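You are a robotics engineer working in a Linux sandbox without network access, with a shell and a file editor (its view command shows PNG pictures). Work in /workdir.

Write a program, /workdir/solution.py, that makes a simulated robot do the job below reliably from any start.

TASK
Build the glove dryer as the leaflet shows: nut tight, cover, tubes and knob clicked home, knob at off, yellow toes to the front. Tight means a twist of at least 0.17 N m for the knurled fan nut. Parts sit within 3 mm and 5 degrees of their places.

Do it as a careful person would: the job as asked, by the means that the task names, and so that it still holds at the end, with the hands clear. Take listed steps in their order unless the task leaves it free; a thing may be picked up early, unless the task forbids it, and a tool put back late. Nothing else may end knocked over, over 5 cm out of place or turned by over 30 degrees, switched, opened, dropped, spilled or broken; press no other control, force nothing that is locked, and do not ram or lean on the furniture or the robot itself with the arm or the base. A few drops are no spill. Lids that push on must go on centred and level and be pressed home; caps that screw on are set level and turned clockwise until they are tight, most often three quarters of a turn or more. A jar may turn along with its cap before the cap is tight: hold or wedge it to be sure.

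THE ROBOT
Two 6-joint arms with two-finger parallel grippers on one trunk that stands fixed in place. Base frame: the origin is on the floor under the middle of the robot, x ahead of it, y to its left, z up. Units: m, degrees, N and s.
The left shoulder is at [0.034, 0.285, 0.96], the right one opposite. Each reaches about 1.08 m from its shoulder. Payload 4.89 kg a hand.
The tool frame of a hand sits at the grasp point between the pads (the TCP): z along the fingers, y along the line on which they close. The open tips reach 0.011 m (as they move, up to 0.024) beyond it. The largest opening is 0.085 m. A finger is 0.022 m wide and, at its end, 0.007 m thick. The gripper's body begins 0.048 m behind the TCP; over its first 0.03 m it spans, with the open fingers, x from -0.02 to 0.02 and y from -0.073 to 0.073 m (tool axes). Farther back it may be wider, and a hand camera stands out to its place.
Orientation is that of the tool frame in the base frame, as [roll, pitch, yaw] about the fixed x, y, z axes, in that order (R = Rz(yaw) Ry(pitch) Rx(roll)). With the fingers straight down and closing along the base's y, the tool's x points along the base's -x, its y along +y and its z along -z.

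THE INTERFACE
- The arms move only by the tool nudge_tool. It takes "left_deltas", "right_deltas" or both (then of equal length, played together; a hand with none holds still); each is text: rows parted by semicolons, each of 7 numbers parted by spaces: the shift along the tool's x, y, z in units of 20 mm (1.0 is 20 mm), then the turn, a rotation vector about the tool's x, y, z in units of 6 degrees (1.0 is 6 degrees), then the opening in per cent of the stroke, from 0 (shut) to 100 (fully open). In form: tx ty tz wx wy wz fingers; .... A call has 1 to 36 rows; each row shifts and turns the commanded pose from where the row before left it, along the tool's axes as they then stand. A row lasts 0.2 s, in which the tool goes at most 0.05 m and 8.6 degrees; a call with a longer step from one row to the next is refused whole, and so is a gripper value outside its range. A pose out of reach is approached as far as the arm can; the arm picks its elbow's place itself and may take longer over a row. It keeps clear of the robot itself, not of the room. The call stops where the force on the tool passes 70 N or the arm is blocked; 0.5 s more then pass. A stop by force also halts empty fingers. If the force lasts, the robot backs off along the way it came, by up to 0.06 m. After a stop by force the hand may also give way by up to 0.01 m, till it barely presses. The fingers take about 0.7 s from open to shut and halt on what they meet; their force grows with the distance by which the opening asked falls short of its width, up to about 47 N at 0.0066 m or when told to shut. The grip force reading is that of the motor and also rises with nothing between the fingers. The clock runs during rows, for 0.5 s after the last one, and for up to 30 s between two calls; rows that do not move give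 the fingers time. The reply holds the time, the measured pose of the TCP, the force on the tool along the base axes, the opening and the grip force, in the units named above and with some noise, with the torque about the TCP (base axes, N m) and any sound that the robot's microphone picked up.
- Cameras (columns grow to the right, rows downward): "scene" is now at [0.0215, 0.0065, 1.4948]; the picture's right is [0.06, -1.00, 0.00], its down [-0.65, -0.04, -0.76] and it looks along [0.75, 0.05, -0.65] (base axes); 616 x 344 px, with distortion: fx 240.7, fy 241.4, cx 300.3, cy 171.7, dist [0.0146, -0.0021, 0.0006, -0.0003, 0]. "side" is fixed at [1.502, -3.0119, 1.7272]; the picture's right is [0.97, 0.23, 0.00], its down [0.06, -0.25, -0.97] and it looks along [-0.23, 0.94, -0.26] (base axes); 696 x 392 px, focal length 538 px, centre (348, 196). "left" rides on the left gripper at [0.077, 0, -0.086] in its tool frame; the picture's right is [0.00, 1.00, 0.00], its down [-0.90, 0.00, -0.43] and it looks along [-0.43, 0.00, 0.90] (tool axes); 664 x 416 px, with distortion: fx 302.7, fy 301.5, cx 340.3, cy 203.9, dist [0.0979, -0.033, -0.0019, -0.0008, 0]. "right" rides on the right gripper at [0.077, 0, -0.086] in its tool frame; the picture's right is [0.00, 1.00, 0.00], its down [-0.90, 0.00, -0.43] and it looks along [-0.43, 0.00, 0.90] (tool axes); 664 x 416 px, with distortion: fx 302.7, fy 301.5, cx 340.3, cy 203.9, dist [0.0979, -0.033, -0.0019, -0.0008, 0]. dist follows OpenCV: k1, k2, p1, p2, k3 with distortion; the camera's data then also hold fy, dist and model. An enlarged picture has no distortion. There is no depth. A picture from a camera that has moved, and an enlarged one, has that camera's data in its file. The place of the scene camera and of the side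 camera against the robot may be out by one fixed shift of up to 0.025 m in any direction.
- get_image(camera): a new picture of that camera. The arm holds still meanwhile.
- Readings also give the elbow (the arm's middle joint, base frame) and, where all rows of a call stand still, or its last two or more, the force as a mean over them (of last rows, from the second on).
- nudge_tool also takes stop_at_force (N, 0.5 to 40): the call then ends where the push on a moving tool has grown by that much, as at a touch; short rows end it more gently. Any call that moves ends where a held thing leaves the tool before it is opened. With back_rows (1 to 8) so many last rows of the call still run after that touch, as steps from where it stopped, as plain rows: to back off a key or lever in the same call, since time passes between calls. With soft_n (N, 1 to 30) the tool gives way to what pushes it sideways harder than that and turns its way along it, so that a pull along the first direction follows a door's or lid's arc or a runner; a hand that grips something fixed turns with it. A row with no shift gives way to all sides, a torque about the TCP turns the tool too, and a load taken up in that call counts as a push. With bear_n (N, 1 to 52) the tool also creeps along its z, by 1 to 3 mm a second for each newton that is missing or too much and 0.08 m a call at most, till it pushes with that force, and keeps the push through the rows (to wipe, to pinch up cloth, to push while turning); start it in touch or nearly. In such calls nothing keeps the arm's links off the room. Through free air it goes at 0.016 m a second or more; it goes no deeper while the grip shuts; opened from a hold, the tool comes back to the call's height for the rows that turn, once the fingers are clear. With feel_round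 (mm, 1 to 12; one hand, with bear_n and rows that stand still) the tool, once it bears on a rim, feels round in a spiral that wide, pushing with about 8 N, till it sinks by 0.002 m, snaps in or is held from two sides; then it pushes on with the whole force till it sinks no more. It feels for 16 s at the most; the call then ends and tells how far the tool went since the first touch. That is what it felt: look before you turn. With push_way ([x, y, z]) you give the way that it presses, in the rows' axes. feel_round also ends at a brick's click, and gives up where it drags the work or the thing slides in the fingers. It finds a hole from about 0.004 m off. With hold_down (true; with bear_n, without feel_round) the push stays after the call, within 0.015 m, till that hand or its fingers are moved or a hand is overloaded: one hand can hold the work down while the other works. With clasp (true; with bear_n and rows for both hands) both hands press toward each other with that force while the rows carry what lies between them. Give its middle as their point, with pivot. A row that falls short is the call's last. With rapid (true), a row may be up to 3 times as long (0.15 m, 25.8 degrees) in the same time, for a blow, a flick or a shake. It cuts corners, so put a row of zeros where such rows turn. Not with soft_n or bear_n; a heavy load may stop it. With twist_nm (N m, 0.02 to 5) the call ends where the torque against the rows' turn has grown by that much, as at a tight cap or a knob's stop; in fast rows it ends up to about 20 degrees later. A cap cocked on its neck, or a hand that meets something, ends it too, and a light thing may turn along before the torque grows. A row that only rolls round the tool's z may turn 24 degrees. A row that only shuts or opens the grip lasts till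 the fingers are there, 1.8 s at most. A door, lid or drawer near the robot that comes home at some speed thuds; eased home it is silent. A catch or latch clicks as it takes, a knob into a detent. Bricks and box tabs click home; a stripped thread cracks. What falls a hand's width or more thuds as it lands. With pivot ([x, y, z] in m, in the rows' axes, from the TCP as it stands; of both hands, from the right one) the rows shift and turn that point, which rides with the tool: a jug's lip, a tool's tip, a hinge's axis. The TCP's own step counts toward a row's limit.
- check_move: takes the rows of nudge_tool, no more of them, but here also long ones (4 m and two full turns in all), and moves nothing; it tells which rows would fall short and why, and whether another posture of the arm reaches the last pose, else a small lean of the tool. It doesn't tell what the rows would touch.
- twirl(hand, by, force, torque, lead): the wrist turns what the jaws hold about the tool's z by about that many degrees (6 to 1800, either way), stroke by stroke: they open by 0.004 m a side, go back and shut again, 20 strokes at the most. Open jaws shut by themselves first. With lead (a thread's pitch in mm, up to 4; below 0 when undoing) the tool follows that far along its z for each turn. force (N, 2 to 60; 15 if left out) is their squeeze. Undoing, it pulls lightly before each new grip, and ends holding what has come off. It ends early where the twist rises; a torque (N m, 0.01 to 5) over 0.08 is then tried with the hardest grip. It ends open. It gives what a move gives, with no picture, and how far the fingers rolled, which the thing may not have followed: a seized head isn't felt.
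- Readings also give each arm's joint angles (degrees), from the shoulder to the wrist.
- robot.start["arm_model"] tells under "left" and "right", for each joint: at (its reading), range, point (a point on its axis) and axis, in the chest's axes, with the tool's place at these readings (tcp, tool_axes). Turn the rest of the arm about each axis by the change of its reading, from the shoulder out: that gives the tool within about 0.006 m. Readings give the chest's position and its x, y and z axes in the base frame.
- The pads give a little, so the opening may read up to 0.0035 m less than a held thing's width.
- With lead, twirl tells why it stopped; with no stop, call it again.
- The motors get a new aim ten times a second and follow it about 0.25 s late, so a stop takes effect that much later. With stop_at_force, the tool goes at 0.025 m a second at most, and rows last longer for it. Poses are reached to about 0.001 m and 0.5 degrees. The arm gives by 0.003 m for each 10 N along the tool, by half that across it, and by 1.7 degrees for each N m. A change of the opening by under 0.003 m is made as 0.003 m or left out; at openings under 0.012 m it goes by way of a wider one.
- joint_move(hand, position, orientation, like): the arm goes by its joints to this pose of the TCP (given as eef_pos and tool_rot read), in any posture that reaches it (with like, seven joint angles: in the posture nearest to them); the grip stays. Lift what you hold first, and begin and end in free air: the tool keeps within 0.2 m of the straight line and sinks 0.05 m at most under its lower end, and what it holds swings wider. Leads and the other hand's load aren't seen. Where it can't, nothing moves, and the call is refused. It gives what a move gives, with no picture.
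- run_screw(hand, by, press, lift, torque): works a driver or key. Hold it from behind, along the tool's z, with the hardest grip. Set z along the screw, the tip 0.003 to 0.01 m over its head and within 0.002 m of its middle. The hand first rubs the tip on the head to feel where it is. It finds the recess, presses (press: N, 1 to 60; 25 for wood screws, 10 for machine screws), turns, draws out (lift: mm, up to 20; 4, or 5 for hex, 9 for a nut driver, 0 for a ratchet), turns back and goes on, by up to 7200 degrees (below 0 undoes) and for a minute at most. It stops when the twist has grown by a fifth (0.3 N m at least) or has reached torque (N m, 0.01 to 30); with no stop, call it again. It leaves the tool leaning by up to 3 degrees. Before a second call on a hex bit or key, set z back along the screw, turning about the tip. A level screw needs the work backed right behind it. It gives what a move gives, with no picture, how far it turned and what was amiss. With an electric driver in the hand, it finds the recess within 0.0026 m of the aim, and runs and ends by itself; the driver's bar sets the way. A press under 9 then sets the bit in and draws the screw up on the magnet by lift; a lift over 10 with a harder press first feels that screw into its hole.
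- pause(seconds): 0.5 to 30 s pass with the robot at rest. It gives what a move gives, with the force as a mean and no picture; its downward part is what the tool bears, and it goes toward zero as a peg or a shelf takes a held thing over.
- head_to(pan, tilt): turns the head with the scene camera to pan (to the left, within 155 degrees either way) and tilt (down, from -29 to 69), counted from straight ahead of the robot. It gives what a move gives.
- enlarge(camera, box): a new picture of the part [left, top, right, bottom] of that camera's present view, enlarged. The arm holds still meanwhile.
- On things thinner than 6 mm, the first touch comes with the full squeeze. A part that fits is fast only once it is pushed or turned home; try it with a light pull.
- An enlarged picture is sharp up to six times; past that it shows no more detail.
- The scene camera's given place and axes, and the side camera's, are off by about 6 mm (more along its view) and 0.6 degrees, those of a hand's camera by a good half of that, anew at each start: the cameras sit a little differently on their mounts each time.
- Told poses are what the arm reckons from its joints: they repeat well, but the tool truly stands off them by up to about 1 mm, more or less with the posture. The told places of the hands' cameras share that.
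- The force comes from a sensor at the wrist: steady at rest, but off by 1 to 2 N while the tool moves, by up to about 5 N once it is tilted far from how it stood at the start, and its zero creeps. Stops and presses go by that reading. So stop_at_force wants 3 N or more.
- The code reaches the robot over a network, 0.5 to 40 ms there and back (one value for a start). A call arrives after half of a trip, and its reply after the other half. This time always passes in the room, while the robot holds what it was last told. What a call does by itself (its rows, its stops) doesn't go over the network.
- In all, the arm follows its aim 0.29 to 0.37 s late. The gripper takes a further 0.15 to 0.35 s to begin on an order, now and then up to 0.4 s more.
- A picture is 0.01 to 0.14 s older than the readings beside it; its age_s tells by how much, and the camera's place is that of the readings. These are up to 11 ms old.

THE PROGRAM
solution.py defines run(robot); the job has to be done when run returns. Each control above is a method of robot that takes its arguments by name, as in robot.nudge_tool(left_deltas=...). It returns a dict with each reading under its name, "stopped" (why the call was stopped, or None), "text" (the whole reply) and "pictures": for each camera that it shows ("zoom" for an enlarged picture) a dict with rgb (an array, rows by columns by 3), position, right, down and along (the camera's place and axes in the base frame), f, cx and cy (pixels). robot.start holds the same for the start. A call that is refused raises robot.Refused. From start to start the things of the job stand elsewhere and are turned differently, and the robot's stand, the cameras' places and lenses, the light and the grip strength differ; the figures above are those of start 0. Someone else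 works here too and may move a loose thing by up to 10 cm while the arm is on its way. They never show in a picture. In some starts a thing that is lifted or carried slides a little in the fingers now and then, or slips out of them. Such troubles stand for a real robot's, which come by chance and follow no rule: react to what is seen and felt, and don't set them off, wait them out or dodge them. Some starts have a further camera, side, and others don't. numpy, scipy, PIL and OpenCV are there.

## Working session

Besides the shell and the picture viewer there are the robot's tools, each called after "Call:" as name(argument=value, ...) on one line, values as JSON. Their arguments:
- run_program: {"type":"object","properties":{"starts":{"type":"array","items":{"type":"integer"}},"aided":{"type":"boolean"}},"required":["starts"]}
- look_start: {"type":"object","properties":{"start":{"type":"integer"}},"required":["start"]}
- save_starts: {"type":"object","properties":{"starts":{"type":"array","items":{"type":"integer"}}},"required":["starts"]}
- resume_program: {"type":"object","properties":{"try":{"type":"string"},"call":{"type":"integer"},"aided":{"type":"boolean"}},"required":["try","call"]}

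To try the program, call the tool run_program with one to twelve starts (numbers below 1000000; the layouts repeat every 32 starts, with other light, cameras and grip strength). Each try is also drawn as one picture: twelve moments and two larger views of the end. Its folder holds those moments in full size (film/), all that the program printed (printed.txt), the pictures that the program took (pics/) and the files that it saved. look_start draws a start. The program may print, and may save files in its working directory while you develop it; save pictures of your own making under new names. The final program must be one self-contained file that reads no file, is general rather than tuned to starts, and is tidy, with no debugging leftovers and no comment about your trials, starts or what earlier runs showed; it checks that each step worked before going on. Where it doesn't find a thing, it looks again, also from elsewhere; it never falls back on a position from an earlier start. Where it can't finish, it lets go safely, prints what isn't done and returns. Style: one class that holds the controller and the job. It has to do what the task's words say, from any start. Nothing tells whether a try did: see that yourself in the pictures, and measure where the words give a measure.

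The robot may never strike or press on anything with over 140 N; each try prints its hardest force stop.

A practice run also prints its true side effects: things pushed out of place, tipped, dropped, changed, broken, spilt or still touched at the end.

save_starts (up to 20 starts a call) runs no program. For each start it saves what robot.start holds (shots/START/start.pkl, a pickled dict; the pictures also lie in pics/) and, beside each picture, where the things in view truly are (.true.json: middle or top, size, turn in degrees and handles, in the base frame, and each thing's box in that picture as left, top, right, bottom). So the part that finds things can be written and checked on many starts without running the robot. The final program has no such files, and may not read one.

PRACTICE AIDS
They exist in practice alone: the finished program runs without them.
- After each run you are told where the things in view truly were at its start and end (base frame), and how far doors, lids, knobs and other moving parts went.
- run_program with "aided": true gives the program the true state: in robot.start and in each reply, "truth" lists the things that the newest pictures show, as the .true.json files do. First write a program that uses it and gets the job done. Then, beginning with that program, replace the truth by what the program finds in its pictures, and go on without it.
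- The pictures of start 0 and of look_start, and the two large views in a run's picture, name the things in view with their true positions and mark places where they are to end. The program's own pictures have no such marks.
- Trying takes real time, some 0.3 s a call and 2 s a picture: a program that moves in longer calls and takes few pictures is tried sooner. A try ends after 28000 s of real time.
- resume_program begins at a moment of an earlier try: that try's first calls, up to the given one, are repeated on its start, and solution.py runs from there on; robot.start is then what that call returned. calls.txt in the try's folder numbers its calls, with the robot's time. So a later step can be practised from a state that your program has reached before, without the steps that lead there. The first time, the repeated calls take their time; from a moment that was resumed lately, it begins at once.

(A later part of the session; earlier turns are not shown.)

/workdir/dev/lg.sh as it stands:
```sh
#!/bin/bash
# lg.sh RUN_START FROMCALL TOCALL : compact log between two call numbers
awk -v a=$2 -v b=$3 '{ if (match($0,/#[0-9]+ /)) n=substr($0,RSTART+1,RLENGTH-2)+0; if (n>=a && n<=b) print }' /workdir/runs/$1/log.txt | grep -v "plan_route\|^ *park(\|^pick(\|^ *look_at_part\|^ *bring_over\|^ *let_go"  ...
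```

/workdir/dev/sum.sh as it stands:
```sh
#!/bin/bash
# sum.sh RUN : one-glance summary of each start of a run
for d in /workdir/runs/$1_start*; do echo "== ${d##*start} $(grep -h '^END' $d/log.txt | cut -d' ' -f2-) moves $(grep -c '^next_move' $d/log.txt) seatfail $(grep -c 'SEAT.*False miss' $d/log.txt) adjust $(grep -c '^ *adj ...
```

Call:
run_program(starts=[145,150,151,154,155,159,136,137,138,149], aided=true)

```text
start 145: the program ran to its end; ended at 720 s after 516 calls; force stops 0; side effects: none; picture: runs/017_start145/film.png
truly, at the start (base frame, m): glove dryer base middle [0.883, -0.185, 0.787], turned -93.0 degrees; fan middle [0.717, 0.202, 0.749], turned -5.0 degrees; air filter middle [0.875, 0.195, 0.759], turned 60.0 degrees; scent cartridge middle [0.652, -0.018, 0.76], turned -52.0 degrees; seal collar middle [0.724, 0.435, 0.746], turned 123.0 degrees; boot nozzle middle [0.822, 0.386, 0.77], turned 127.0 degrees; seal collar middle [0.67, 0.132, 0.746], turned 3.0 degrees; boot nozzle middle [0.785, -0.433, 0.77], turned -132.0 degrees; seal collar middle [0.654, 0.327, 0.746], turned -143.0 degrees; glove nozzle middle [1.035, 0.065, 0.781], turned 24.0 degrees; seal collar middle [0.824, 0.295, 0.746], turned -145.0 degrees; glove nozzle middle [0.677, -0.404, 0.781], turned 112.0 degrees; knurled fan nut middle [0.725, -0.033, 0.745], turned -100.0 degrees; fan cover middle [0.702, -0.196, 0.77], turned -49.0 degrees; timer knob middle [0.686, -0.108, 0.748], turned -75.0 degrees; long air tube middle [0.966, 0.336, 0.758], turned -147.0 degrees
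truly, at the end (base frame, m): glove dryer base middle [0.883, -0.185, 0.787], turned -93.0 degrees; fan middle [0.884, -0.185, 0.814], turned -67.0 degrees; air filter middle [0.884, -0.185, 0.82], turned 27.0 degrees; scent cartridge middle [0.956, -0.188, 0.821], turned -93.0 degrees; seal collar middle [0.724, 0.435, 0.746], turned 123.0 degrees; boot nozzle middle [0.822, 0.386, 0.77], turned 127.0 degrees; seal collar middle [0.942, -0.093, 0.807], turned 0.0 degrees; boot nozzle middle [0.785, -0.433, 0.77], turned -132.0 degrees; seal collar middle [0.837, -0.073, 0.807], turned -158.0 degrees; glove nozzle middle [1.035, 0.065, 0.781], turned 24.0 degrees; seal collar middle [0.933, -0.282, 0.807], turned -165.0 degrees; glove nozzle middle [0.677, -0.404, 0.781], turned 112.0 degrees; knurled fan nut middle [0.883, -0.185, 0.828], turned -109.0 degrees; fan cover middle [0.883, -0.185, 0.832], turned -52.0 degrees; timer knob middle [0.815, -0.182, 0.809], turned -93.0 degrees; long air tube middle [0.966, 0.336, 0.758], turned -147.0 degrees
t=592 trying again, as no collar is in sight
t=697 trying again, as no collar is in sight
t=720 stopped, as DEV: enough sweeps; not done: collar, short tube, short tube, long tube, long tube, glove nozzle, glove nozzle, boot nozzle, boot nozzle

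start 150: the program ran to its end; ended at 503 s after 394 calls; force stops 0; side effects: none; picture: runs/017_start150/film.png
truly, at the start (base frame, m): glove dryer base middle [0.881, -0.119, 0.787], turned -90.0 degrees; fan middle [0.852, 0.129, 0.749], turned -1.0 degrees; air filter middle [0.773, 0.375, 0.759], turned -156.0 degrees; scent cartridge middle [1.062, -0.115, 0.76], turned -141.0 degrees; seal collar middle [0.682, 0.423, 0.746], turned 74.0 degrees; boot nozzle middle [0.916, 0.474, 0.77], turned 121.0 degrees; seal collar middle [0.706, 0.173, 0.746], turned 81.0 degrees; boot nozzle middle [0.911, -0.362, 0.77], turned -138.0 degrees; seal collar middle [0.664, 0.324, 0.746], turned -32.0 degrees; glove nozzle middle [0.75, 0.282, 0.781], turned -152.0 degrees; seal collar middle [0.924, 0.186, 0.746], turned -152.0 degrees; glove nozzle middle [0.697, -0.332, 0.781], turned -94.0 degrees; knurled fan nut middle [0.727, 0.037, 0.745], turned 178.0 degrees; fan cover middle [0.707, -0.175, 0.77], turned -118.0 degrees; timer knob middle [0.663, -0.029, 0.748], turned -77.0 degrees; long air tube middle [0.936, 0.332, 0.758], turned -112.0 degrees
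truly, at the end (base frame, m): glove dryer base middle [0.881, -0.119, 0.787], turned -90.0 degrees; fan middle [0.882, -0.119, 0.814], turned -18.0 degrees; air filter middle [0.881, -0.119, 0.82], turned -156.0 degrees; scent cartridge middle [1.062, -0.115, 0.76], turned -141.0 degrees; seal collar middle [0.682, 0.423, 0.746], turned 74.0 degrees; boot nozzle middle [0.916, 0.474, 0.77], turned 121.0 degrees; seal collar middle [0.706, 0.173, 0.746], turned 81.0 degrees; boot nozzle middle [0.911, -0.362, 0.77], turned -138.0 degrees; seal collar middle [0.664, 0.324, 0.746], turned -32.0 degrees; glove nozzle middle [0.75, 0.282, 0.781], turned -152.0 degrees; seal collar middle [0.924, 0.186, 0.746], turned -152.0 degrees; glove nozzle middle [0.697, -0.332, 0.781], turned -94.0 degrees; knurled fan nut middle [0.881, -0.119, 0.828], turned 121.0 degrees; fan cover middle [0.881, -0.119, 0.832], turned -113.0 degrees; timer knob middle [0.663, -0.029, 0.748], turned -77.0 degrees; long air tube middle [0.936, 0.332, 0.758], turned -112.0 degrees
t=112 trying again, as the fan nut slipped out of the fingers
t=402 trying again, as no cartridge can be brought to its place
t=424 trying again, as no cartridge can be brought to its place
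t=446 trying again, as no cartridge can be brought to its place
t=464 trying again, as no cartridge can be brought to its place
t=482 trying again, as no cartridge can be brought to its place
t=503 trying again, as no cartridge can be brought to its place
t=503 stopped, as DEV: enough sweeps; not done: knob, cartridge, collar, collar, collar, collar, short tube, short tube, long tube, long tube, glove nozzle, glove nozzle, boot nozzle, boot nozzle

start 151: the program ran to its end; ended at 1095 s after 688 calls; force stops 0; side effects: none; picture: runs/017_start151/film.png
truly, at the start (base frame, m): glove dryer base middle [0.87, -0.175, 0.787], turned -90.0 degrees; fan middle [0.658, 0.045, 0.749], turned -162.0 degrees; air filter middle [0.698, 0.357, 0.759], turned 16.0 degrees; scent cartridge middle [0.708, -0.387, 0.76], turned 101.0 degrees; seal collar middle [0.733, 0.451, 0.746], turned 166.0 degrees; boot nozzle middle [0.885, 0.437, 0.77], turned 75.0 degrees; seal collar middle [0.793, 0.037, 0.746], turned -17.0 degrees; boot nozzle middle [1.094, -0.218, 0.77], turned -117.0 degrees; seal collar middle [0.84, 0.345, 0.746], turned -160.0 degrees; glove nozzle middle [0.799, 0.205, 0.781], turned 173.0 degrees; seal collar middle [0.71, 0.252, 0.746], turned -107.0 degrees; glove nozzle middle [0.62, -0.433, 0.781], turned 150.0 degrees; knurled fan nut middle [0.717, 0.077, 0.745], turned -41.0 degrees; fan cover middle [0.794, -0.426, 0.77], turned -167.0 degrees; timer knob middle [0.711, -0.148, 0.748], turned -42.0 degrees; long air tube middle [0.956, 0.314, 0.81], turned 167.0 degrees
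truly, at the end (base frame, m): glove dryer base middle [0.867, -0.174, 0.787], turned -90.0 degrees; fan middle [0.866, -0.174, 0.814], turned 138.0 degrees; air filter middle [0.867, -0.174, 0.82], turned -15.0 degrees; scent cartridge middle [0.94, -0.174, 0.821], turned 90.0 degrees; seal collar middle [0.81, -0.283, 0.828], turned -159.0 degrees; boot nozzle middle [0.885, 0.437, 0.77], turned 75.0 degrees; seal collar middle [0.922, -0.08, 0.807], turned -172.0 degrees; boot nozzle middle [1.094, -0.218, 0.77], turned -117.0 degrees; seal collar middle [0.815, -0.064, 0.807], turned -89.0 degrees; glove nozzle middle [0.799, 0.205, 0.781], turned 173.0 degrees; seal collar middle [0.922, -0.27, 0.807], turned -91.0 degrees; glove nozzle middle [0.62, -0.433, 0.781], turned 150.0 degrees; knurled fan nut middle [0.867, -0.174, 0.828], turned -80.0 degrees; fan cover middle [0.867, -0.174, 0.832], turned -134.0 degrees; timer knob middle [0.799, -0.174, 0.809], turned -90.0 degrees; long air tube middle [0.956, 0.314, 0.81], turned 167.0 degrees
t=502 trying again, as the collar slipped out of the fingers
t=777 trying again, as the collar does not sit right
t=858 trying again, as the collar does not go in
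t=933 trying again, as the collar does not go in
t=1006 trying again, as the collar does not go in
t=1021 trying again, as the collar is not where it was seen
t=1095 trying again, as no collar is in sight
t=1095 stopped, as DEV: enough sweeps; not done: collar, short tube, short tube, long tube, long tube, glove nozzle, glove nozzle, boot nozzle, boot nozzle

start 154: the program ran to its end; ended at 973 s after 642 calls; force stops 0; side effects: none; picture: runs/017_start154/film.png
truly, at the start (base frame, m): glove dryer base middle [0.867, -0.069, 0.787], turned -93.0 degrees; fan middle [0.665, 0.281, 0.749], turned -174.0 degrees; air filter middle [0.913, 0.516, 0.759], turned 12.0 degrees; scent cartridge middle [0.874, -0.275, 0.76], turned 11.0 degrees; seal collar middle [0.859, 0.346, 0.746], turned 81.0 degrees; boot nozzle middle [0.767, 0.439, 0.77], turned -93.0 degrees; seal collar middle [0.977, 0.236, 0.746], turned 155.0 degrees; boot nozzle middle [0.813, -0.298, 0.77], turned 5.0 degrees; seal collar middle [0.699, -0.09, 0.746], turned 49.0 degrees; glove nozzle middle [1.034, 0.026, 0.781], turned -94.0 degrees; seal collar middle [0.769, 0.363, 0.746], turned 40.0 degrees; glove nozzle middle [0.73, -0.326, 0.781], turned 127.0 degrees; knurled fan nut middle [0.698, 0.115, 0.745], turned 171.0 degrees; fan cover middle [0.688, -0.197, 0.77], turned 31.0 degrees; timer knob middle [0.68, 0.059, 0.748], turned -54.0 degrees; long air tube middle [0.999, 0.37, 0.758], turned 133.0 degrees
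truly, at the end (base frame, m): 
t=663 trying again, as the base is not where it was
t=873 trying again, as no glove nozzle can be brought to its place
t=896 trying again, as no glove nozzle can be brought to its place
t=916 trying again, as no glove nozzle can be brought to its place
t=936 trying again, as no glove nozzle can be brought to its place
t=954 trying again, as no glove nozzle can be brought to its place
t=973 trying again, as no glove nozzle can be brought to its place
t=973 stopped, as DEV: enough sweeps; not done: glove nozzle, boot nozzle, boot nozzle

start 155: the program ran to its end; ended at 934 s after 622 calls; force stops 0; side effects: none; picture: runs/017_start155/film.png
truly, at the start (base frame, m): glove dryer base middle [0.897, -0.085, 0.787], turned -103.0 degrees; fan middle [0.737, 0.302, 0.749], turned -2.0 degrees; air filter middle [0.791, 0.412, 0.759], turned 95.0 degrees; scent cartridge middle [0.709, -0.056, 0.76], turned -98.0 degrees; seal collar middle [0.817, 0.531, 0.746], turned -75.0 degrees; boot nozzle middle [1.049, 0.461, 0.77], turned 155.0 degrees; seal collar middle [0.842, 0.224, 0.746], turned 8.0 degrees; boot nozzle middle [1.093, -0.349, 0.77], turned -90.0 degrees; seal collar middle [0.74, 0.153, 0.746], turned 54.0 degrees; glove nozzle middle [0.993, 0.302, 0.781], turned 134.0 degrees; seal collar middle [0.664, 0.142, 0.746], turned -9.0 degrees; glove nozzle middle [0.759, -0.34, 0.781], turned -124.0 degrees; knurled fan nut middle [0.648, 0.081, 0.745], turned 164.0 degrees; fan cover middle [0.688, -0.155, 0.77], turned 141.0 degrees; timer knob middle [0.66, 0.029, 0.748], turned -42.0 degrees; long air tube middle [0.923, 0.428, 0.758], turned -150.0 degrees
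truly, at the end (base frame, m): glove dryer base middle [0.895, -0.086, 0.787], turned -103.0 degrees; fan middle [0.895, -0.087, 0.814], turned -30.0 degrees; air filter middle [0.895, -0.087, 0.82], turned 52.0 degrees; scent cartridge middle [0.967, -0.103, 0.821], turned -104.0 degrees; seal collar middle [0.82, -0.182, 0.807], turned 122.0 degrees; boot nozzle middle [1.049, 0.461, 0.77], turned 155.0 degrees; seal collar middle [0.87, 0.032, 0.807], turned -1.0 degrees; boot nozzle middle [1.093, -0.349, 0.77], turned -90.0 degrees; seal collar middle [0.969, -0.006, 0.807], turned -151.0 degrees; glove nozzle middle [0.993, 0.302, 0.781], turned 134.0 degrees; seal collar middle [0.928, -0.191, 0.807], turned -57.0 degrees; glove nozzle middle [0.759, -0.34, 0.781], turned -124.0 degrees; knurled fan nut middle [0.895, -0.086, 0.828], turned 129.0 degrees; fan cover middle [0.895, -0.086, 0.832], turned 143.0 degrees; timer knob middle [0.829, -0.071, 0.809], turned -103.0 degrees; long air tube middle [0.924, 0.427, 0.758], turned 30.0 degrees
t=443 trying again, as the collar slipped out of the fingers
t=611 trying again, as the collar is not where it was seen
t=788 trying again, as the base is not where it was
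t=851 trying again, as the base is not where it was
t=911 trying again, as the base is not where it was
t=930 stopped, as DEV: enough sweeps; not done: short tube, short tube, long tube, glove nozzle, glove nozzle, boot nozzle, boot nozzle

start 159: the program ran to its end; ended at 1093 s after 579 calls; force stops 0; side effects: none; picture: runs/017_start159/film.png
truly, at the start (base frame, m): glove dryer base middle [0.87, -0.075, 0.787], turned -90.0 degrees; fan middle [0.74, 0.197, 0.749], turned 3.0 degrees; air filter middle [0.732, 0.526, 0.759], turned 128.0 degrees; scent cartridge middle [0.78, -0.321, 0.76], turned 173.0 degrees; seal collar middle [0.67, 0.317, 0.746], turned 21.0 degrees; boot nozzle middle [0.887, 0.515, 0.77], turned -159.0 degrees; seal collar middle [0.842, 0.289, 0.746], turned -174.0 degrees; boot nozzle middle [1.033, -0.254, 0.77], turned 112.0 degrees; seal collar middle [0.829, 0.205, 0.746], turned -151.0 degrees; glove nozzle middle [1.105, 0.478, 0.781], turned 27.0 degrees; seal collar middle [0.818, 0.123, 0.746], turned 165.0 degrees; glove nozzle middle [0.697, -0.334, 0.781], turned 21.0 degrees; knurled fan nut middle [0.728, 0.093, 0.745], turned 23.0 degrees; fan cover middle [0.682, -0.217, 0.77], turned 167.0 degrees; timer knob middle [0.659, -0.042, 0.748], turned -39.0 degrees; long air tube middle [0.877, 0.41, 0.81], turned 159.0 degrees
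truly, at the end (base frame, m): glove dryer base middle [0.87, -0.076, 0.787], turned -90.0 degrees; fan middle [0.869, -0.076, 0.814], turned -12.0 degrees; air filter middle [0.87, -0.075, 0.82], turned 53.0 degrees; scent cartridge middle [0.942, -0.076, 0.821], turned -90.0 degrees; seal collar middle [0.924, -0.171, 0.807], turned 21.0 degrees; boot nozzle middle [0.909, 0.02, 0.963], turned -90.0 degrees; seal collar middle [0.924, 0.019, 0.807], turned 148.0 degrees; boot nozzle middle [0.909, -0.17, 0.963], turned -90.0 degrees; seal collar middle [0.818, -0.186, 0.807], turned 178.0 degrees; glove nozzle middle [0.818, -0.185, 0.915], turned 91.0 degrees; seal collar middle [0.818, 0.034, 0.807], turned -136.0 degrees; glove nozzle middle [0.818, 0.034, 0.915], turned 90.0 degrees; knurled fan nut middle [0.87, -0.076, 0.828], turned 29.0 degrees; fan cover middle [0.87, -0.076, 0.832], turned -178.0 degrees; timer knob middle [0.802, -0.076, 0.809], turned -91.0 degrees; long air tube middle [0.925, 0.019, 0.883], turned 129.0 degrees
t=734 trying again, as the short tube is not where it was seen
t=1085 the glove dryer is built

start 136: the program ran to its end; ended at 1054 s after 677 calls; force stops 0; side effects: dryer glove0 on the floor; picture: runs/017_start136/film.png
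truly, at the start (base frame, m): glove dryer base middle [0.867, -0.182, 0.787], turned 92.0 degrees; fan middle [0.783, 0.208, 0.749], turned -2.0 degrees; air filter middle [0.703, 0.414, 0.759], turned -141.0 degrees; scent cartridge middle [0.669, -0.015, 0.76], turned -43.0 degrees; seal collar middle [0.692, 0.332, 0.746], turned 1.0 degrees; boot nozzle middle [0.8, 0.386, 0.77], turned -81.0 degrees; seal collar middle [0.8, 0.085, 0.746], turned 91.0 degrees; boot nozzle middle [0.695, -0.179, 0.77], turned 4.0 degrees; seal collar middle [0.656, 0.239, 0.746], turned -38.0 degrees; glove nozzle middle [0.996, 0.154, 0.781], turned -99.0 degrees; seal collar middle [0.855, 0.287, 0.746], turned -96.0 degrees; glove nozzle middle [0.9, -0.429, 0.781], turned -132.0 degrees; knurled fan nut middle [0.728, -0.003, 0.745], turned -179.0 degrees; fan cover middle [0.68, -0.318, 0.77], turned -70.0 degrees; timer knob middle [0.671, -0.077, 0.748], turned -24.0 degrees; long air tube middle [0.957, 0.367, 0.758], turned -173.0 degrees
truly, at the end (base frame, m): glove dryer base middle [0.867, -0.181, 0.787], turned 92.0 degrees; fan middle [0.867, -0.181, 0.814], turned -34.0 degrees; air filter middle [0.866, -0.182, 0.82], turned -158.0 degrees; scent cartridge middle [0.795, -0.184, 0.821], turned -88.0 degrees; seal collar middle [0.815, -0.278, 0.807], turned -28.0 degrees; boot nozzle middle [0.8, 0.386, 0.77], turned -81.0 degrees; seal collar middle [0.915, -0.069, 0.807], turned -64.0 degrees; boot nozzle middle [0.695, -0.179, 0.77], turned 4.0 degrees; seal collar middle [0.809, -0.088, 0.807], turned -80.0 degrees; glove nozzle middle [0.626, 0.252, 0.016], turned -94.0 degrees; seal collar middle [0.922, -0.289, 0.807], turned -124.0 degrees;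 glove nozzle middle [0.914, -0.07, 0.915], turned -88.0 degrees; knurled fan nut middle [0.867, -0.181, 0.828], turned 173.0 degrees; fan cover middle [0.867, -0.181, 0.832], turned -68.0 degrees; timer knob middle [0.935, -0.179, 0.809], turned 92.0 degrees; long air tube middle [0.815, -0.278, 0.883], turned 147.0 degrees
t=444 trying again, as the collar slipped out of the fingers
t=917 trying again, as the glove nozzle is not where it was seen
t=998 trying again, as no glove nozzle is in sight
t=1054 stopped, as DEV: enough sweeps; not done: glove nozzle, boot nozzle, boot nozzle

start 137: the program ran to its end; ended at 688 s after 514 calls; force stops 0; side effects: dryer collar2 on the floor; picture: runs/017_start137/film.png
truly, at the start (base frame, m): glove dryer base middle [0.861, -0.204, 0.787], turned 89.0 degrees; fan middle [0.709, 0.205, 0.749], turned -34.0 degrees; air filter middle [0.838, 0.411, 0.759], turned 20.0 degrees; scent cartridge middle [0.836, 0.003, 0.76], turned 173.0 degrees; seal collar middle [0.706, 0.407, 0.746], turned 22.0 degrees; boot nozzle middle [0.848, 0.302, 0.77], turned 139.0 degrees; seal collar middle [0.744, 0.012, 0.746], turned 96.0 degrees; boot nozzle middle [0.806, -0.427, 0.77], turned 98.0 degrees; seal collar middle [0.744, 0.288, 0.746], turned -78.0 degrees; glove nozzle middle [0.987, 0.174, 0.781], turned 55.0 degrees; seal collar middle [0.692, 0.113, 0.746], turned -25.0 degrees; glove nozzle middle [0.677, -0.475, 0.781], turned -127.0 degrees; knurled fan nut middle [0.773, 0.109, 0.745], turned -112.0 degrees; fan cover middle [0.693, -0.247, 0.77], turned 173.0 degrees; timer knob middle [0.675, -0.104, 0.748], turned -48.0 degrees; long air tube middle [0.971, 0.281, 0.81], turned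 165.0 degrees
truly, at the end (base frame, m): glove dryer base middle [0.861, -0.204, 0.787], turned 89.0 degrees; fan middle [0.86, -0.204, 0.814], turned -66.0 degrees; air filter middle [0.86, -0.204, 0.82], turned -12.0 degrees; scent cartridge middle [0.788, -0.202, 0.821], turned 89.0 degrees; seal collar middle [0.555, 0.315, 0.024], turned 63.0 degrees; boot nozzle middle [0.848, 0.302, 0.77], turned 139.0 degrees; seal collar middle [0.807, -0.109, 0.807], turned 36.0 degrees; boot nozzle middle [0.806, -0.427, 0.77], turned 98.0 degrees; seal collar middle [0.804, -0.298, 0.807], turned -94.0 degrees; glove nozzle middle [0.987, 0.174, 0.781], turned 55.0 degrees; seal collar middle [0.914, -0.096, 0.807], turned -41.0 degrees; glove nozzle middle [0.677, -0.475, 0.781], turned -127.0 degrees; knurled fan nut middle [0.861, -0.204, 0.828], turned -156.0 degrees; fan cover middle [0.861, -0.204, 0.832], turned 172.0 degrees; timer knob middle [0.929, -0.206, 0.809], turned 88.0 degrees; long air tube middle [0.971, 0.281, 0.81], turned 165.0 degrees
t=524 trying again, as the collar is not where it was seen
t=600 trying again, as the collar is not where it was seen
t=663 trying again, as no collar is in sight
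t=688 stopped, as DEV: enough sweeps; not done: collar, short tube, short tube, long tube, long tube, glove nozzle, glove nozzle, boot nozzle, boot nozzle

start 138: the program ran to its end; ended at 1156 s after 626 calls; force stops 0; side effects: none; picture: runs/017_start138/film.png
truly, at the start (base frame, m): glove dryer base middle [0.866, -0.127, 0.787], turned -87.0 degrees; fan middle [0.664, 0.274, 0.749], turned -55.0 degrees; air filter middle [0.898, 0.125, 0.759], turned -104.0 degrees; scent cartridge middle [0.726, 0.073, 0.76], turned -92.0 degrees; seal collar middle [0.705, 0.456, 0.746], turned 5.0 degrees; boot nozzle middle [0.73, 0.38, 0.77], turned -110.0 degrees; seal collar middle [0.759, 0.236, 0.746], turned 176.0 degrees; boot nozzle middle [1.039, -0.148, 0.77], turned -25.0 degrees; seal collar middle [0.714, 0.151, 0.746], turned 150.0 degrees; glove nozzle middle [1.045, 0.342, 0.781], turned -4.0 degrees; seal collar middle [0.825, 0.364, 0.746], turned 28.0 degrees; glove nozzle middle [0.681, -0.407, 0.781], turned 41.0 degrees; knurled fan nut middle [0.819, 0.076, 0.745], turned -39.0 degrees; fan cover middle [0.828, -0.349, 0.77], turned -158.0 degrees; timer knob middle [0.693, -0.056, 0.748], turned -78.0 degrees; long air tube middle [0.936, 0.313, 0.81], turned 170.0 degrees
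truly, at the end (base frame, m): glove dryer base middle [0.865, -0.127, 0.787], turned -87.0 degrees; fan middle [0.864, -0.127, 0.814], turned -82.0 degrees; air filter middle [0.865, -0.126, 0.82], turned -115.0 degrees; scent cartridge middle [0.939, -0.122, 0.821], turned -87.0 degrees; seal collar middle [0.82, -0.239, 0.807], turned 13.0 degrees; boot nozzle middle [0.911, -0.219, 0.963], turned -87.0 degrees; seal collar middle [0.925, -0.218, 0.807], turned -167.0 degrees; boot nozzle middle [0.899, -0.029, 0.963], turned -87.0 degrees; seal collar middle [0.915, -0.028, 0.807], turned 138.0 degrees; glove nozzle middle [0.819, -0.239, 0.915], turned 94.0 degrees; seal collar middle [0.806, -0.02, 0.807], turned 0.0 degrees; glove nozzle middle [0.807, -0.019, 0.915], turned 93.0 degrees; knurled fan nut middle [0.865, -0.127, 0.828], turned 45.0 degrees; fan cover middle [0.865, -0.127, 0.832], turned -140.0 degrees; timer knob middle [0.797, -0.131, 0.809], turned -85.0 degrees; long air tube middle [0.915, -0.029, 0.883], turned 143.0 degrees
t=457 trying again, as the knob is not where it was seen
t=1148 the glove dryer is built

start 149: the program ran to its end; ended at 1166 s after 623 calls; force stops 0; side effects: none; picture: runs/017_start149/film.png
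truly, at the start (base frame, m): glove dryer base middle [0.903, -0.14, 0.787], turned 101.0 degrees; fan middle [0.687, 0.159, 0.749], turned -99.0 degrees; air filter middle [0.846, 0.334, 0.759], turned -131.0 degrees; scent cartridge middle [0.746, -0.348, 0.76], turned 65.0 degrees; seal collar middle [0.868, 0.444, 0.746], turned 89.0 degrees; boot nozzle middle [0.976, 0.212, 0.77], turned 130.0 degrees; seal collar middle [0.759, 0.378, 0.746], turned 24.0 degrees; boot nozzle middle [0.808, -0.396, 0.77], turned 0.0 degrees; seal collar middle [0.756, 0.273, 0.746], turned -3.0 degrees; glove nozzle middle [0.683, 0.364, 0.781], turned -105.0 degrees; seal collar middle [0.769, 0.08, 0.746], turned -75.0 degrees; glove nozzle middle [0.723, -0.432, 0.781], turned 110.0 degrees; knurled fan nut middle [0.835, 0.059, 0.745], turned 141.0 degrees; fan cover middle [0.712, -0.23, 0.77], turned 90.0 degrees; timer knob middle [0.711, -0.043, 0.748], turned -77.0 degrees; long air tube middle [0.927, 0.336, 0.758], turned -25.0 degrees
truly, at the end (base frame, m): glove dryer base middle [0.903, -0.139, 0.787], turned 102.0 degrees; fan middle [0.903, -0.139, 0.814], turned -118.0 degrees; air filter middle [0.903, -0.139, 0.82], turned -179.0 degrees; scent cartridge middle [0.832, -0.154, 0.821], turned 102.0 degrees; seal collar middle [0.831, -0.057, 0.807], turned -4.0 degrees; boot nozzle middle [0.845, -0.054, 0.963], turned 101.0 degrees; seal collar middle [0.869, -0.242, 0.807], turned 23.0 degrees; boot nozzle middle [0.882, -0.24, 0.963], turned 101.0 degrees; seal collar middle [0.976, -0.236, 0.807], turned -48.0 degrees; glove nozzle middle [0.933, -0.02, 0.915], turned 102.0 degrees; seal collar middle [0.933, -0.021, 0.807], turned -79.0 degrees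; glove nozzle middle [0.976, -0.236, 0.915], turned 101.0 degrees; knurled fan nut middle [0.903, -0.139, 0.828], turned 169.0 degrees; fan cover middle [0.903, -0.139, 0.832], turned 101.0 degrees; timer knob middle [0.97, -0.125, 0.809], turned 101.0 degrees; long air tube middle [0.869, -0.243, 0.883], turned 157.0 degrees
t=792 trying again, as the base is not where it was
t=1159 the glove dryer is built
```

```bash
cd /workdir; dev/sum.sh 017; echo; grep -n "PRINT\|heard: [^s]" runs/017_start136/log.txt runs/017_start137/log.txt | cut -c1-200
```

```text
== 136 t 1054 calls 677 views 292 cpu 119 real 1911 MB 220 moves 20 seatfail 0 adjust 0 presshome 0 feel 8 thud 1
== 137 t 688 calls 514 views 271 cpu 80 real 1231 MB 221 moves 12 seatfail 0 adjust 1 presshome 0 feel 0 thud 1
== 138 t 1156 calls 626 views 176 cpu 68 real 2101 MB 219 moves 22 seatfail 0 adjust 5 presshome 0 feel 7 thud 0
== 145 t 720 calls 516 views 268 cpu 79 real 1277 MB 219 moves 10 seatfail 0 adjust 1 presshome 0 feel 4 thud 0
== 149 t 1166 calls 623 views 177 cpu 64 real 2136 MB 221 moves 21 seatfail 1 adjust 4 presshome 0 feel 13 thud 0
== 150 t 503 calls 394 views 249 cpu 53 real 952 MB 221 moves 5 seatfail 0 adjust 0 presshome 0 feel 1 thud 0
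== 151 t 1095 calls 688 views 292 cpu 78 real 2173 MB 219 moves 15 seatfail 10 adjust 4 presshome 0 feel 25 thud 0
== 154 t 973 calls 642 views 288 cpu 69 real 1780 MB 219 moves 17 seatfail 0 adjust 0 presshome 0 feel 6 thud 0
== 155 t 934 calls 622 views 285 cpu 79 real 1592 MB 220 moves 16 seatfail 1 adjust 1 presshome 0 feel 6 thud 0
== 159 t 1093 calls 579 views 172 cpu 72 real 1868 MB 219 moves 21 seatfail 0 adjust 1 presshome 1 feel 5 thud 0

runs/017_start136/log.txt:309:PRINT trying again, as the collar slipped out of the fingers
runs/017_start136/log.txt:777:    #467 t908  L3 <0.4407 0.2457 0.8062 l160 h150> w67.7/67.5 g0 F[ 1  1 -1]   heard: thud, thud
runs/017_start136/log.txt:788:PRINT trying again, as the glove nozzle is not where it was seen
runs/017_start136/log.txt:843:PRINT trying again, as no glove nozzle is in sight
runs/017_start136/log.txt:880:PRINT stopped, as DEV: enough sweeps; not done: glove nozzle, boot nozzle, boot nozzle
runs/017_start137/log.txt:427:PRINT trying again, as the collar is not where it was seen
runs/017_start137/log.txt:502:    #345 t591  L3 <0.4762 0.0037 0.7619 l170 h150> w62.0/62.0 g0 F[-2  0  0]   heard: thud, thud
runs/017_start137/log.txt:514:PRINT trying again, as the collar is not where it was seen
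runs/017_start137/log.txt:583:PRINT trying again, as no collar is in sight
runs/017_start137/log.txt:611:PRINT stopped, as DEV: enough sweeps; not done: collar, short tube, short tube, long tube, long tube, glove nozzle, glove nozzle, boot nozzle, boot nozzle
```

```bash
cd /workdir && dev/lg.sh 017_start136 448 470 200; echo ------; dev/lg.sh 017_start137 283 292 200;  sed -n 428,515p runs/017_start137/log.txt | grep -v "#\|park\|^ *base \[" | cut -c1-220
```

```text
#448 t871 R6 <.9119 -.0714 .9431 l159 h-178> w54.1/0.0 g38 F[0 0 3] {'bear_n': 3} 
SEAT glove nozzle True miss [ .3 .1 -.1] tilt 20 fast False
#449 t873 R3 <.9117 -.0716 .9423 l159 h-178> w67.7/67.5 g0 F[0 0 0] 
#450 t875 R6 <.8915 -.0722 .9985 l159 h-178> w67.7/67.5 g0 F[ 0 -1 0] 
secure([glove nozzle <.1100 -.0520 .1330 l0 h0>])
base [view128] fit(sup .60 match .82 seen 174 vals [ 0. -0. 0. -0. 0. -.1 0. ]) est-true [ .3 -2.4 -.1] yaw -.4
find_at_place() = fit(sup .86 match .92 seen 107 vals [-0.1 .3 .3 -0. .1 -0. 1.1] beside .3 above .3 lean .1 turned -.0) 
AT glove nozzle [128] est-true [ 2.1 -1.7 -.3] yaw -.4
MOVE(glove nozzle left <.9971 .1530 .7399 l0 h-100> tool<.9929 .1537 .8095 l160 h170> w54 -> <.4440 .2440 .7399 l0 h-120> tool<.4403 .2461 .8096 l160 h150> cost 8.0 table) cpu 2.0
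#452 t880 R14 <.4199 -.4500 1.1195 l180 h-180> w67.7/67.5 g0 F[0 0 0] 
#453 t885 L16 <.9717 .1593 .8639 l160 h170> w67.3/67.5 g0 F[0 1 0] 
#454 t887 L1 <.9734 .1566 .8660 l160 h170> w67.3/67.5 g0 F[ 0 1 -1] 
see [view129] fit(sup .84 match .77 seen 105 vals [-0.5 .9 0. -0. -0. 1. .3]) 
now [glove nozzle <.9967 .1539 .7399 l0 h-99>] est-true [ .7 -.1 .4] yaw .1
#456 t888 L1 <.9802 .1561 .8430 l160 h171> w67.3/67.5 g0 F[1 0 0] 
#457 t890 L8 <.9929 .1540 .8084 l160 h171> w67.3/67.5 g0 F[1 0 0] g6 
#458 t892 L3 <.9929 .1541 .8085 l160 h171> w54.1/0.0 g38 F[1 1 0] 
#459 t894 L5 <.9930 .1540 .8227 l160 h171> w54.1/0.0 g37 F[ 0 1 -1] g8 
set_down(<.4440 .2440 .7399 l0 h-120>)
#460 t895 L2 <.9933 .1540 .9092 l160 h171> w54.1/0.0 g37 F[ 1 1 -2] 
#461 t899 L13 <.4410 .2441 .9085 l160 h150> w54.1/0.0 g38 F[ 1 0 -1] 
#462 t901 L1 <.4401 .2466 .9107 l160 h150> w54.1/0.0 g38 F[ 0 0 -2] 
#463 t902 L2 <.4398 .2462 .8546 l160 h150> w54.1/0.0 g37 F[ 0 1 -1] 
find_in_hand() = fit(sup .72 match .83 seen 142 vals [-0.1 .3 -0. .1 -0. 0. .8]) 
<.4429 .2445 .7860 l0 h-120> moved [-0.4 -.1 0. 0. .1 0. ] est-true [ 1. -.4 -.5] yaw -.3
#465 t904 L1 <.4403 .2455 .8168 l160 h150> w54.1/0.0 g37 F[ 1 0 -1] g6 
#466 t907 L10 <.4407 .2456 .8061 l160 h150> w54.1/0.0 g37 F[ 1 0 -1] g3.5 
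#467 t908 L3 <.4407 .2457 .8062 l160 h150> w67.7/67.5 g0 F[ 1 1 -1] heard: thud, thud
#468 t910 L5 <.4225 .2558 .8623 l160 h150> w67.7/67.5 g0 F[0 1 0] 
MOVE(glove nozzle right <.4442 .2439 .7399 l0 h60> tool<.4455 .2461 .8141 l170 h-120> w17 -> <.9223 -.2919 .8729 l0 h-88> tool<.9223 -.2944 .9471 l170 h92> cost 2.8 site) 
#469 t912 L8 <.4207 .4492 1.1198 l180 h180> w67.7/67.5 g0 F[1 0 0] 
#470 t917 R17 <.4507 .2553 .8728 l170 h-120> w31.6/31.0 g0 F[0 0 1] 
see [view131] fit(sup .06 match .00 seen 104 vals [-1.3 -.5 -0. 0. 0. -1.1 -.1]) 
PRINT trying again, as the glove nozzle is not where it was seen
free_hands()
------
#287 t544 L5 <.4801 .4203 1.1197 l180 h-151> w85.3/85.0 g0 F[-1 0 -1] R5 <.4798 -.4201 1.1196 l180 h151> w85.3/85.0 g0 F[0 0 0] 
take_stock([32])
base [8] fit(sup .62 match .84 seen 2243 vals [-0.6 -.9 0. -0. 0. -.3 -0. ]) est-true [-0.6 -.6 -1.2] yaw -.2
base <.8604 -.2046 .7388 l0 h89> est-true [-0.6 -.6 -1.2] yaw -.2 parts 8 of 9
[boot nozzle <.7913 -.4297 .7388 l0 h98>] .81 est-true [ .1 -.6 -1.2] yaw -.1
[glove nozzle <.9860 .1731 .7388 l0 h54>] .74 est-true [-1. -.9 -.7] yaw -.7
[glove nozzle <.6771 -.4759 .7388 l0 h54>] .67 est-true [ .1 -.9 -.7] yaw .6
[boot nozzle <.8382 .2900 .7388 l0 h140>] .66 est-true [-0.1 -.6 -1.2] yaw .6
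[long tube <.9244 -.4405 .7388 l0 h-0>] .51 truth-
[short tube <.9585 .0090 .7567 l90 h95>] .58 truth-
[long tube <.9712 .2809 .7388 l0 h-0>] .48 est-true [ .2 -.1 -1.2] yaw -.0
[short tube <.7953 .2000 .7388 l0 h-0>] .49 truth-
#292 t552 L8 <.5006 .1092 1.1198 l180 h151> w85.3/85.0 g0 F[-1 0 -1] R8 <.5003 -.1096 1.1194 l180 h-151> w85.3/85.0 g0 F[0 0 0] 
free_hands()
survey()
    plan_route() = route(room 131 cost 0.43 ) 
  take_stock([32])
  base <0.8604 -0.2046 0.7388 l0 h89> est-true [-0.6 -0.6 -1.2] yaw -0.2 parts 8 of 9
     [boot nozzle <0.7913 -0.4297 0.7388 l0 h98>] 0.81 est-true [ 0.1 -0.6 -1.2] yaw -0.1
     [glove nozzle <0.9860 0.1731 0.7388 l0 h54>] 0.74 est-true [-1.  -0.9 -0.7] yaw -0.7
     [glove nozzle <0.6771 -0.4759 0.7388 l0 h54>] 0.67 est-true [ 0.1 -0.9 -0.7] yaw 0.6
     [boot nozzle <0.8382 0.2900 0.7388 l0 h140>] 0.66 est-true [-0.1 -0.6 -1.2] yaw 0.6
     [long tube <0.9244 -0.4405 0.7388 l0 h-0>] 0.51 truth-
     [short tube <0.9585 0.0090 0.7567 l90 h95>] 0.58 truth-
     [long tube <0.9712 0.2809 0.7388 l0 h-0>] 0.48 est-true [ 0.2 -0.1 -1.2] yaw -0.0
     [short tube <0.7953 0.2000 0.7388 l0 h-0>] 0.49 truth-
  take_stock([32])
  base <0.8603 -0.2050 0.7388 l0 h89> est-true [-0.7 -1.  -1.2] yaw -0.1 parts 9 of 9
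     [boot nozzle <0.7912 -0.4301 0.7388 l0 h98>] 0.84 est-true [ 0.1 -1.  -1.2] yaw 0.0
     [glove nozzle <0.9864 0.1735 0.7388 l0 h54>] 0.74 est-true [-0.6 -0.5 -0.7] yaw -0.9
     [boot nozzle <0.8385 0.2901 0.7388 l0 h140>] 0.72 est-true [ 0.2 -0.5 -1.2] yaw 0.6
     [glove nozzle <0.6770 -0.4762 0.7388 l0 h53>] 0.70 est-true [ 0.  -1.2 -0.7] yaw -0.2
     [short tube <0.9584 0.0093 0.7567 l90 h170>] 0.62 truth-
     [long tube <0.9714 0.2811 0.7388 l0 h-0>] 0.48 est-true [ 0.4  0.1 -1.2] yaw -0.0
     [long tube <0.9245 -0.4411 0.7388 l0 h-0>] 0.47 truth-
     [short tube <0.7954 0.2002 0.7388 l0 h-0>] 0.50 truth-
     [collar <0.7051 0.4072 0.7388 l0 h-0>] 0.54 est-true [-0.9  0.2 -1.2] yaw -0.0
next_move([4]) = MOVE(collar left <0.7051 0.4072 0.7388 l0 h15> tool<0.7056 0.4074 0.7639 l170 h-165> w48 -> <0.4760 0.0040 0.7388 l0 h-30> tool<0.4764 0.0037 0.7639 l170 h150> cost 5.3 table) 
pick(MOVE(collar left <0.7051 0.4072 0.7388 l0 h15> tool<0.7056 0.4074 0.7639 l170 h-165> w48 -> <0.4760 0.0040 0.7388 l0 h-30> tool<0.4764 0.0037 0.7639 l170 h150> cost 5.3 table))
    plan_route() = route(room 310 cost 0.17 ) 
  plan_route() = route(room 59 cost 0.43 ) 
  look_at_part(left, [collar <0.7051 0.4072 0.7388 l0 h15>])
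    see [view140] fit(sup 0.68 match 0.87 seen 132 vals [ 0.4 -0.1  0.   0.  -0.   0.   0.6]) 
    now [collar <0.7055 0.4071 0.7388 l0 h15>] est-true [-0.5  0.1 -1.2] yaw -0.0
set_down(<0.4760 0.0040 0.7388 l0 h-30>)
  bring_over(<0.4760 0.0040 0.7388 l0 h-30>, 0.045)
    plan_route() = route(room 13 cost 0.74 <0.7060 0.4074 0.8588 l170 h-165> <0.4767 0.0036 0.8588 l170 h150>) 
    find_in_hand() = fit(sup 0.51 match 0.95 seen 177 vals [ 0.3  0.2 -0.   0.   0.2  0.  -2.6]) 
       <0.4765 0.0038 0.7845 l0 h-30> moved [ 0.3  0.2 -0.   0.   0.2  0. ] est-true [ 0.5 -0.2 -1.5] yaw -0.0
  plan_route() = route(room 8 cost 0.09 ) 
  let_go()
next_move([4]) = MOVE(collar right <0.4759 0.0041 0.7388 l0 h30> tool<0.4754 0.0038 0.7639 l170 h-150> w48 -> <0.9102 -0.3160 0.7998 l0 h-1> tool<0.9097 -0.3160 0.8249 l170 h179> cost 2.7 site) 
pick(MOVE(collar right <0.4759 0.0041 0.7388 l0 h30> tool<0.4754 0.0038 0.7639 l170 h-150> w48 -> <0.9102 -0.3160 0.7998 l0 h-1> tool<0.9097 -0.3160 0.8249 l170 h179> cost 2.7 site))
    plan_route() = route(room 57 cost 0.60 ) 
  plan_route() = route(room 59 cost 0.59 ) 
  look_at_part(right, [collar <0.4759 0.0041 0.7388 l0 h30>])
    see [view142] fit(sup 0.16 match 0.00 seen 187 vals [ 1.2 -1.   0.  -0.  -0.  -0.   0.4]) 
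PRINT trying again, as the collar is not where it was seen
free_hands()
```

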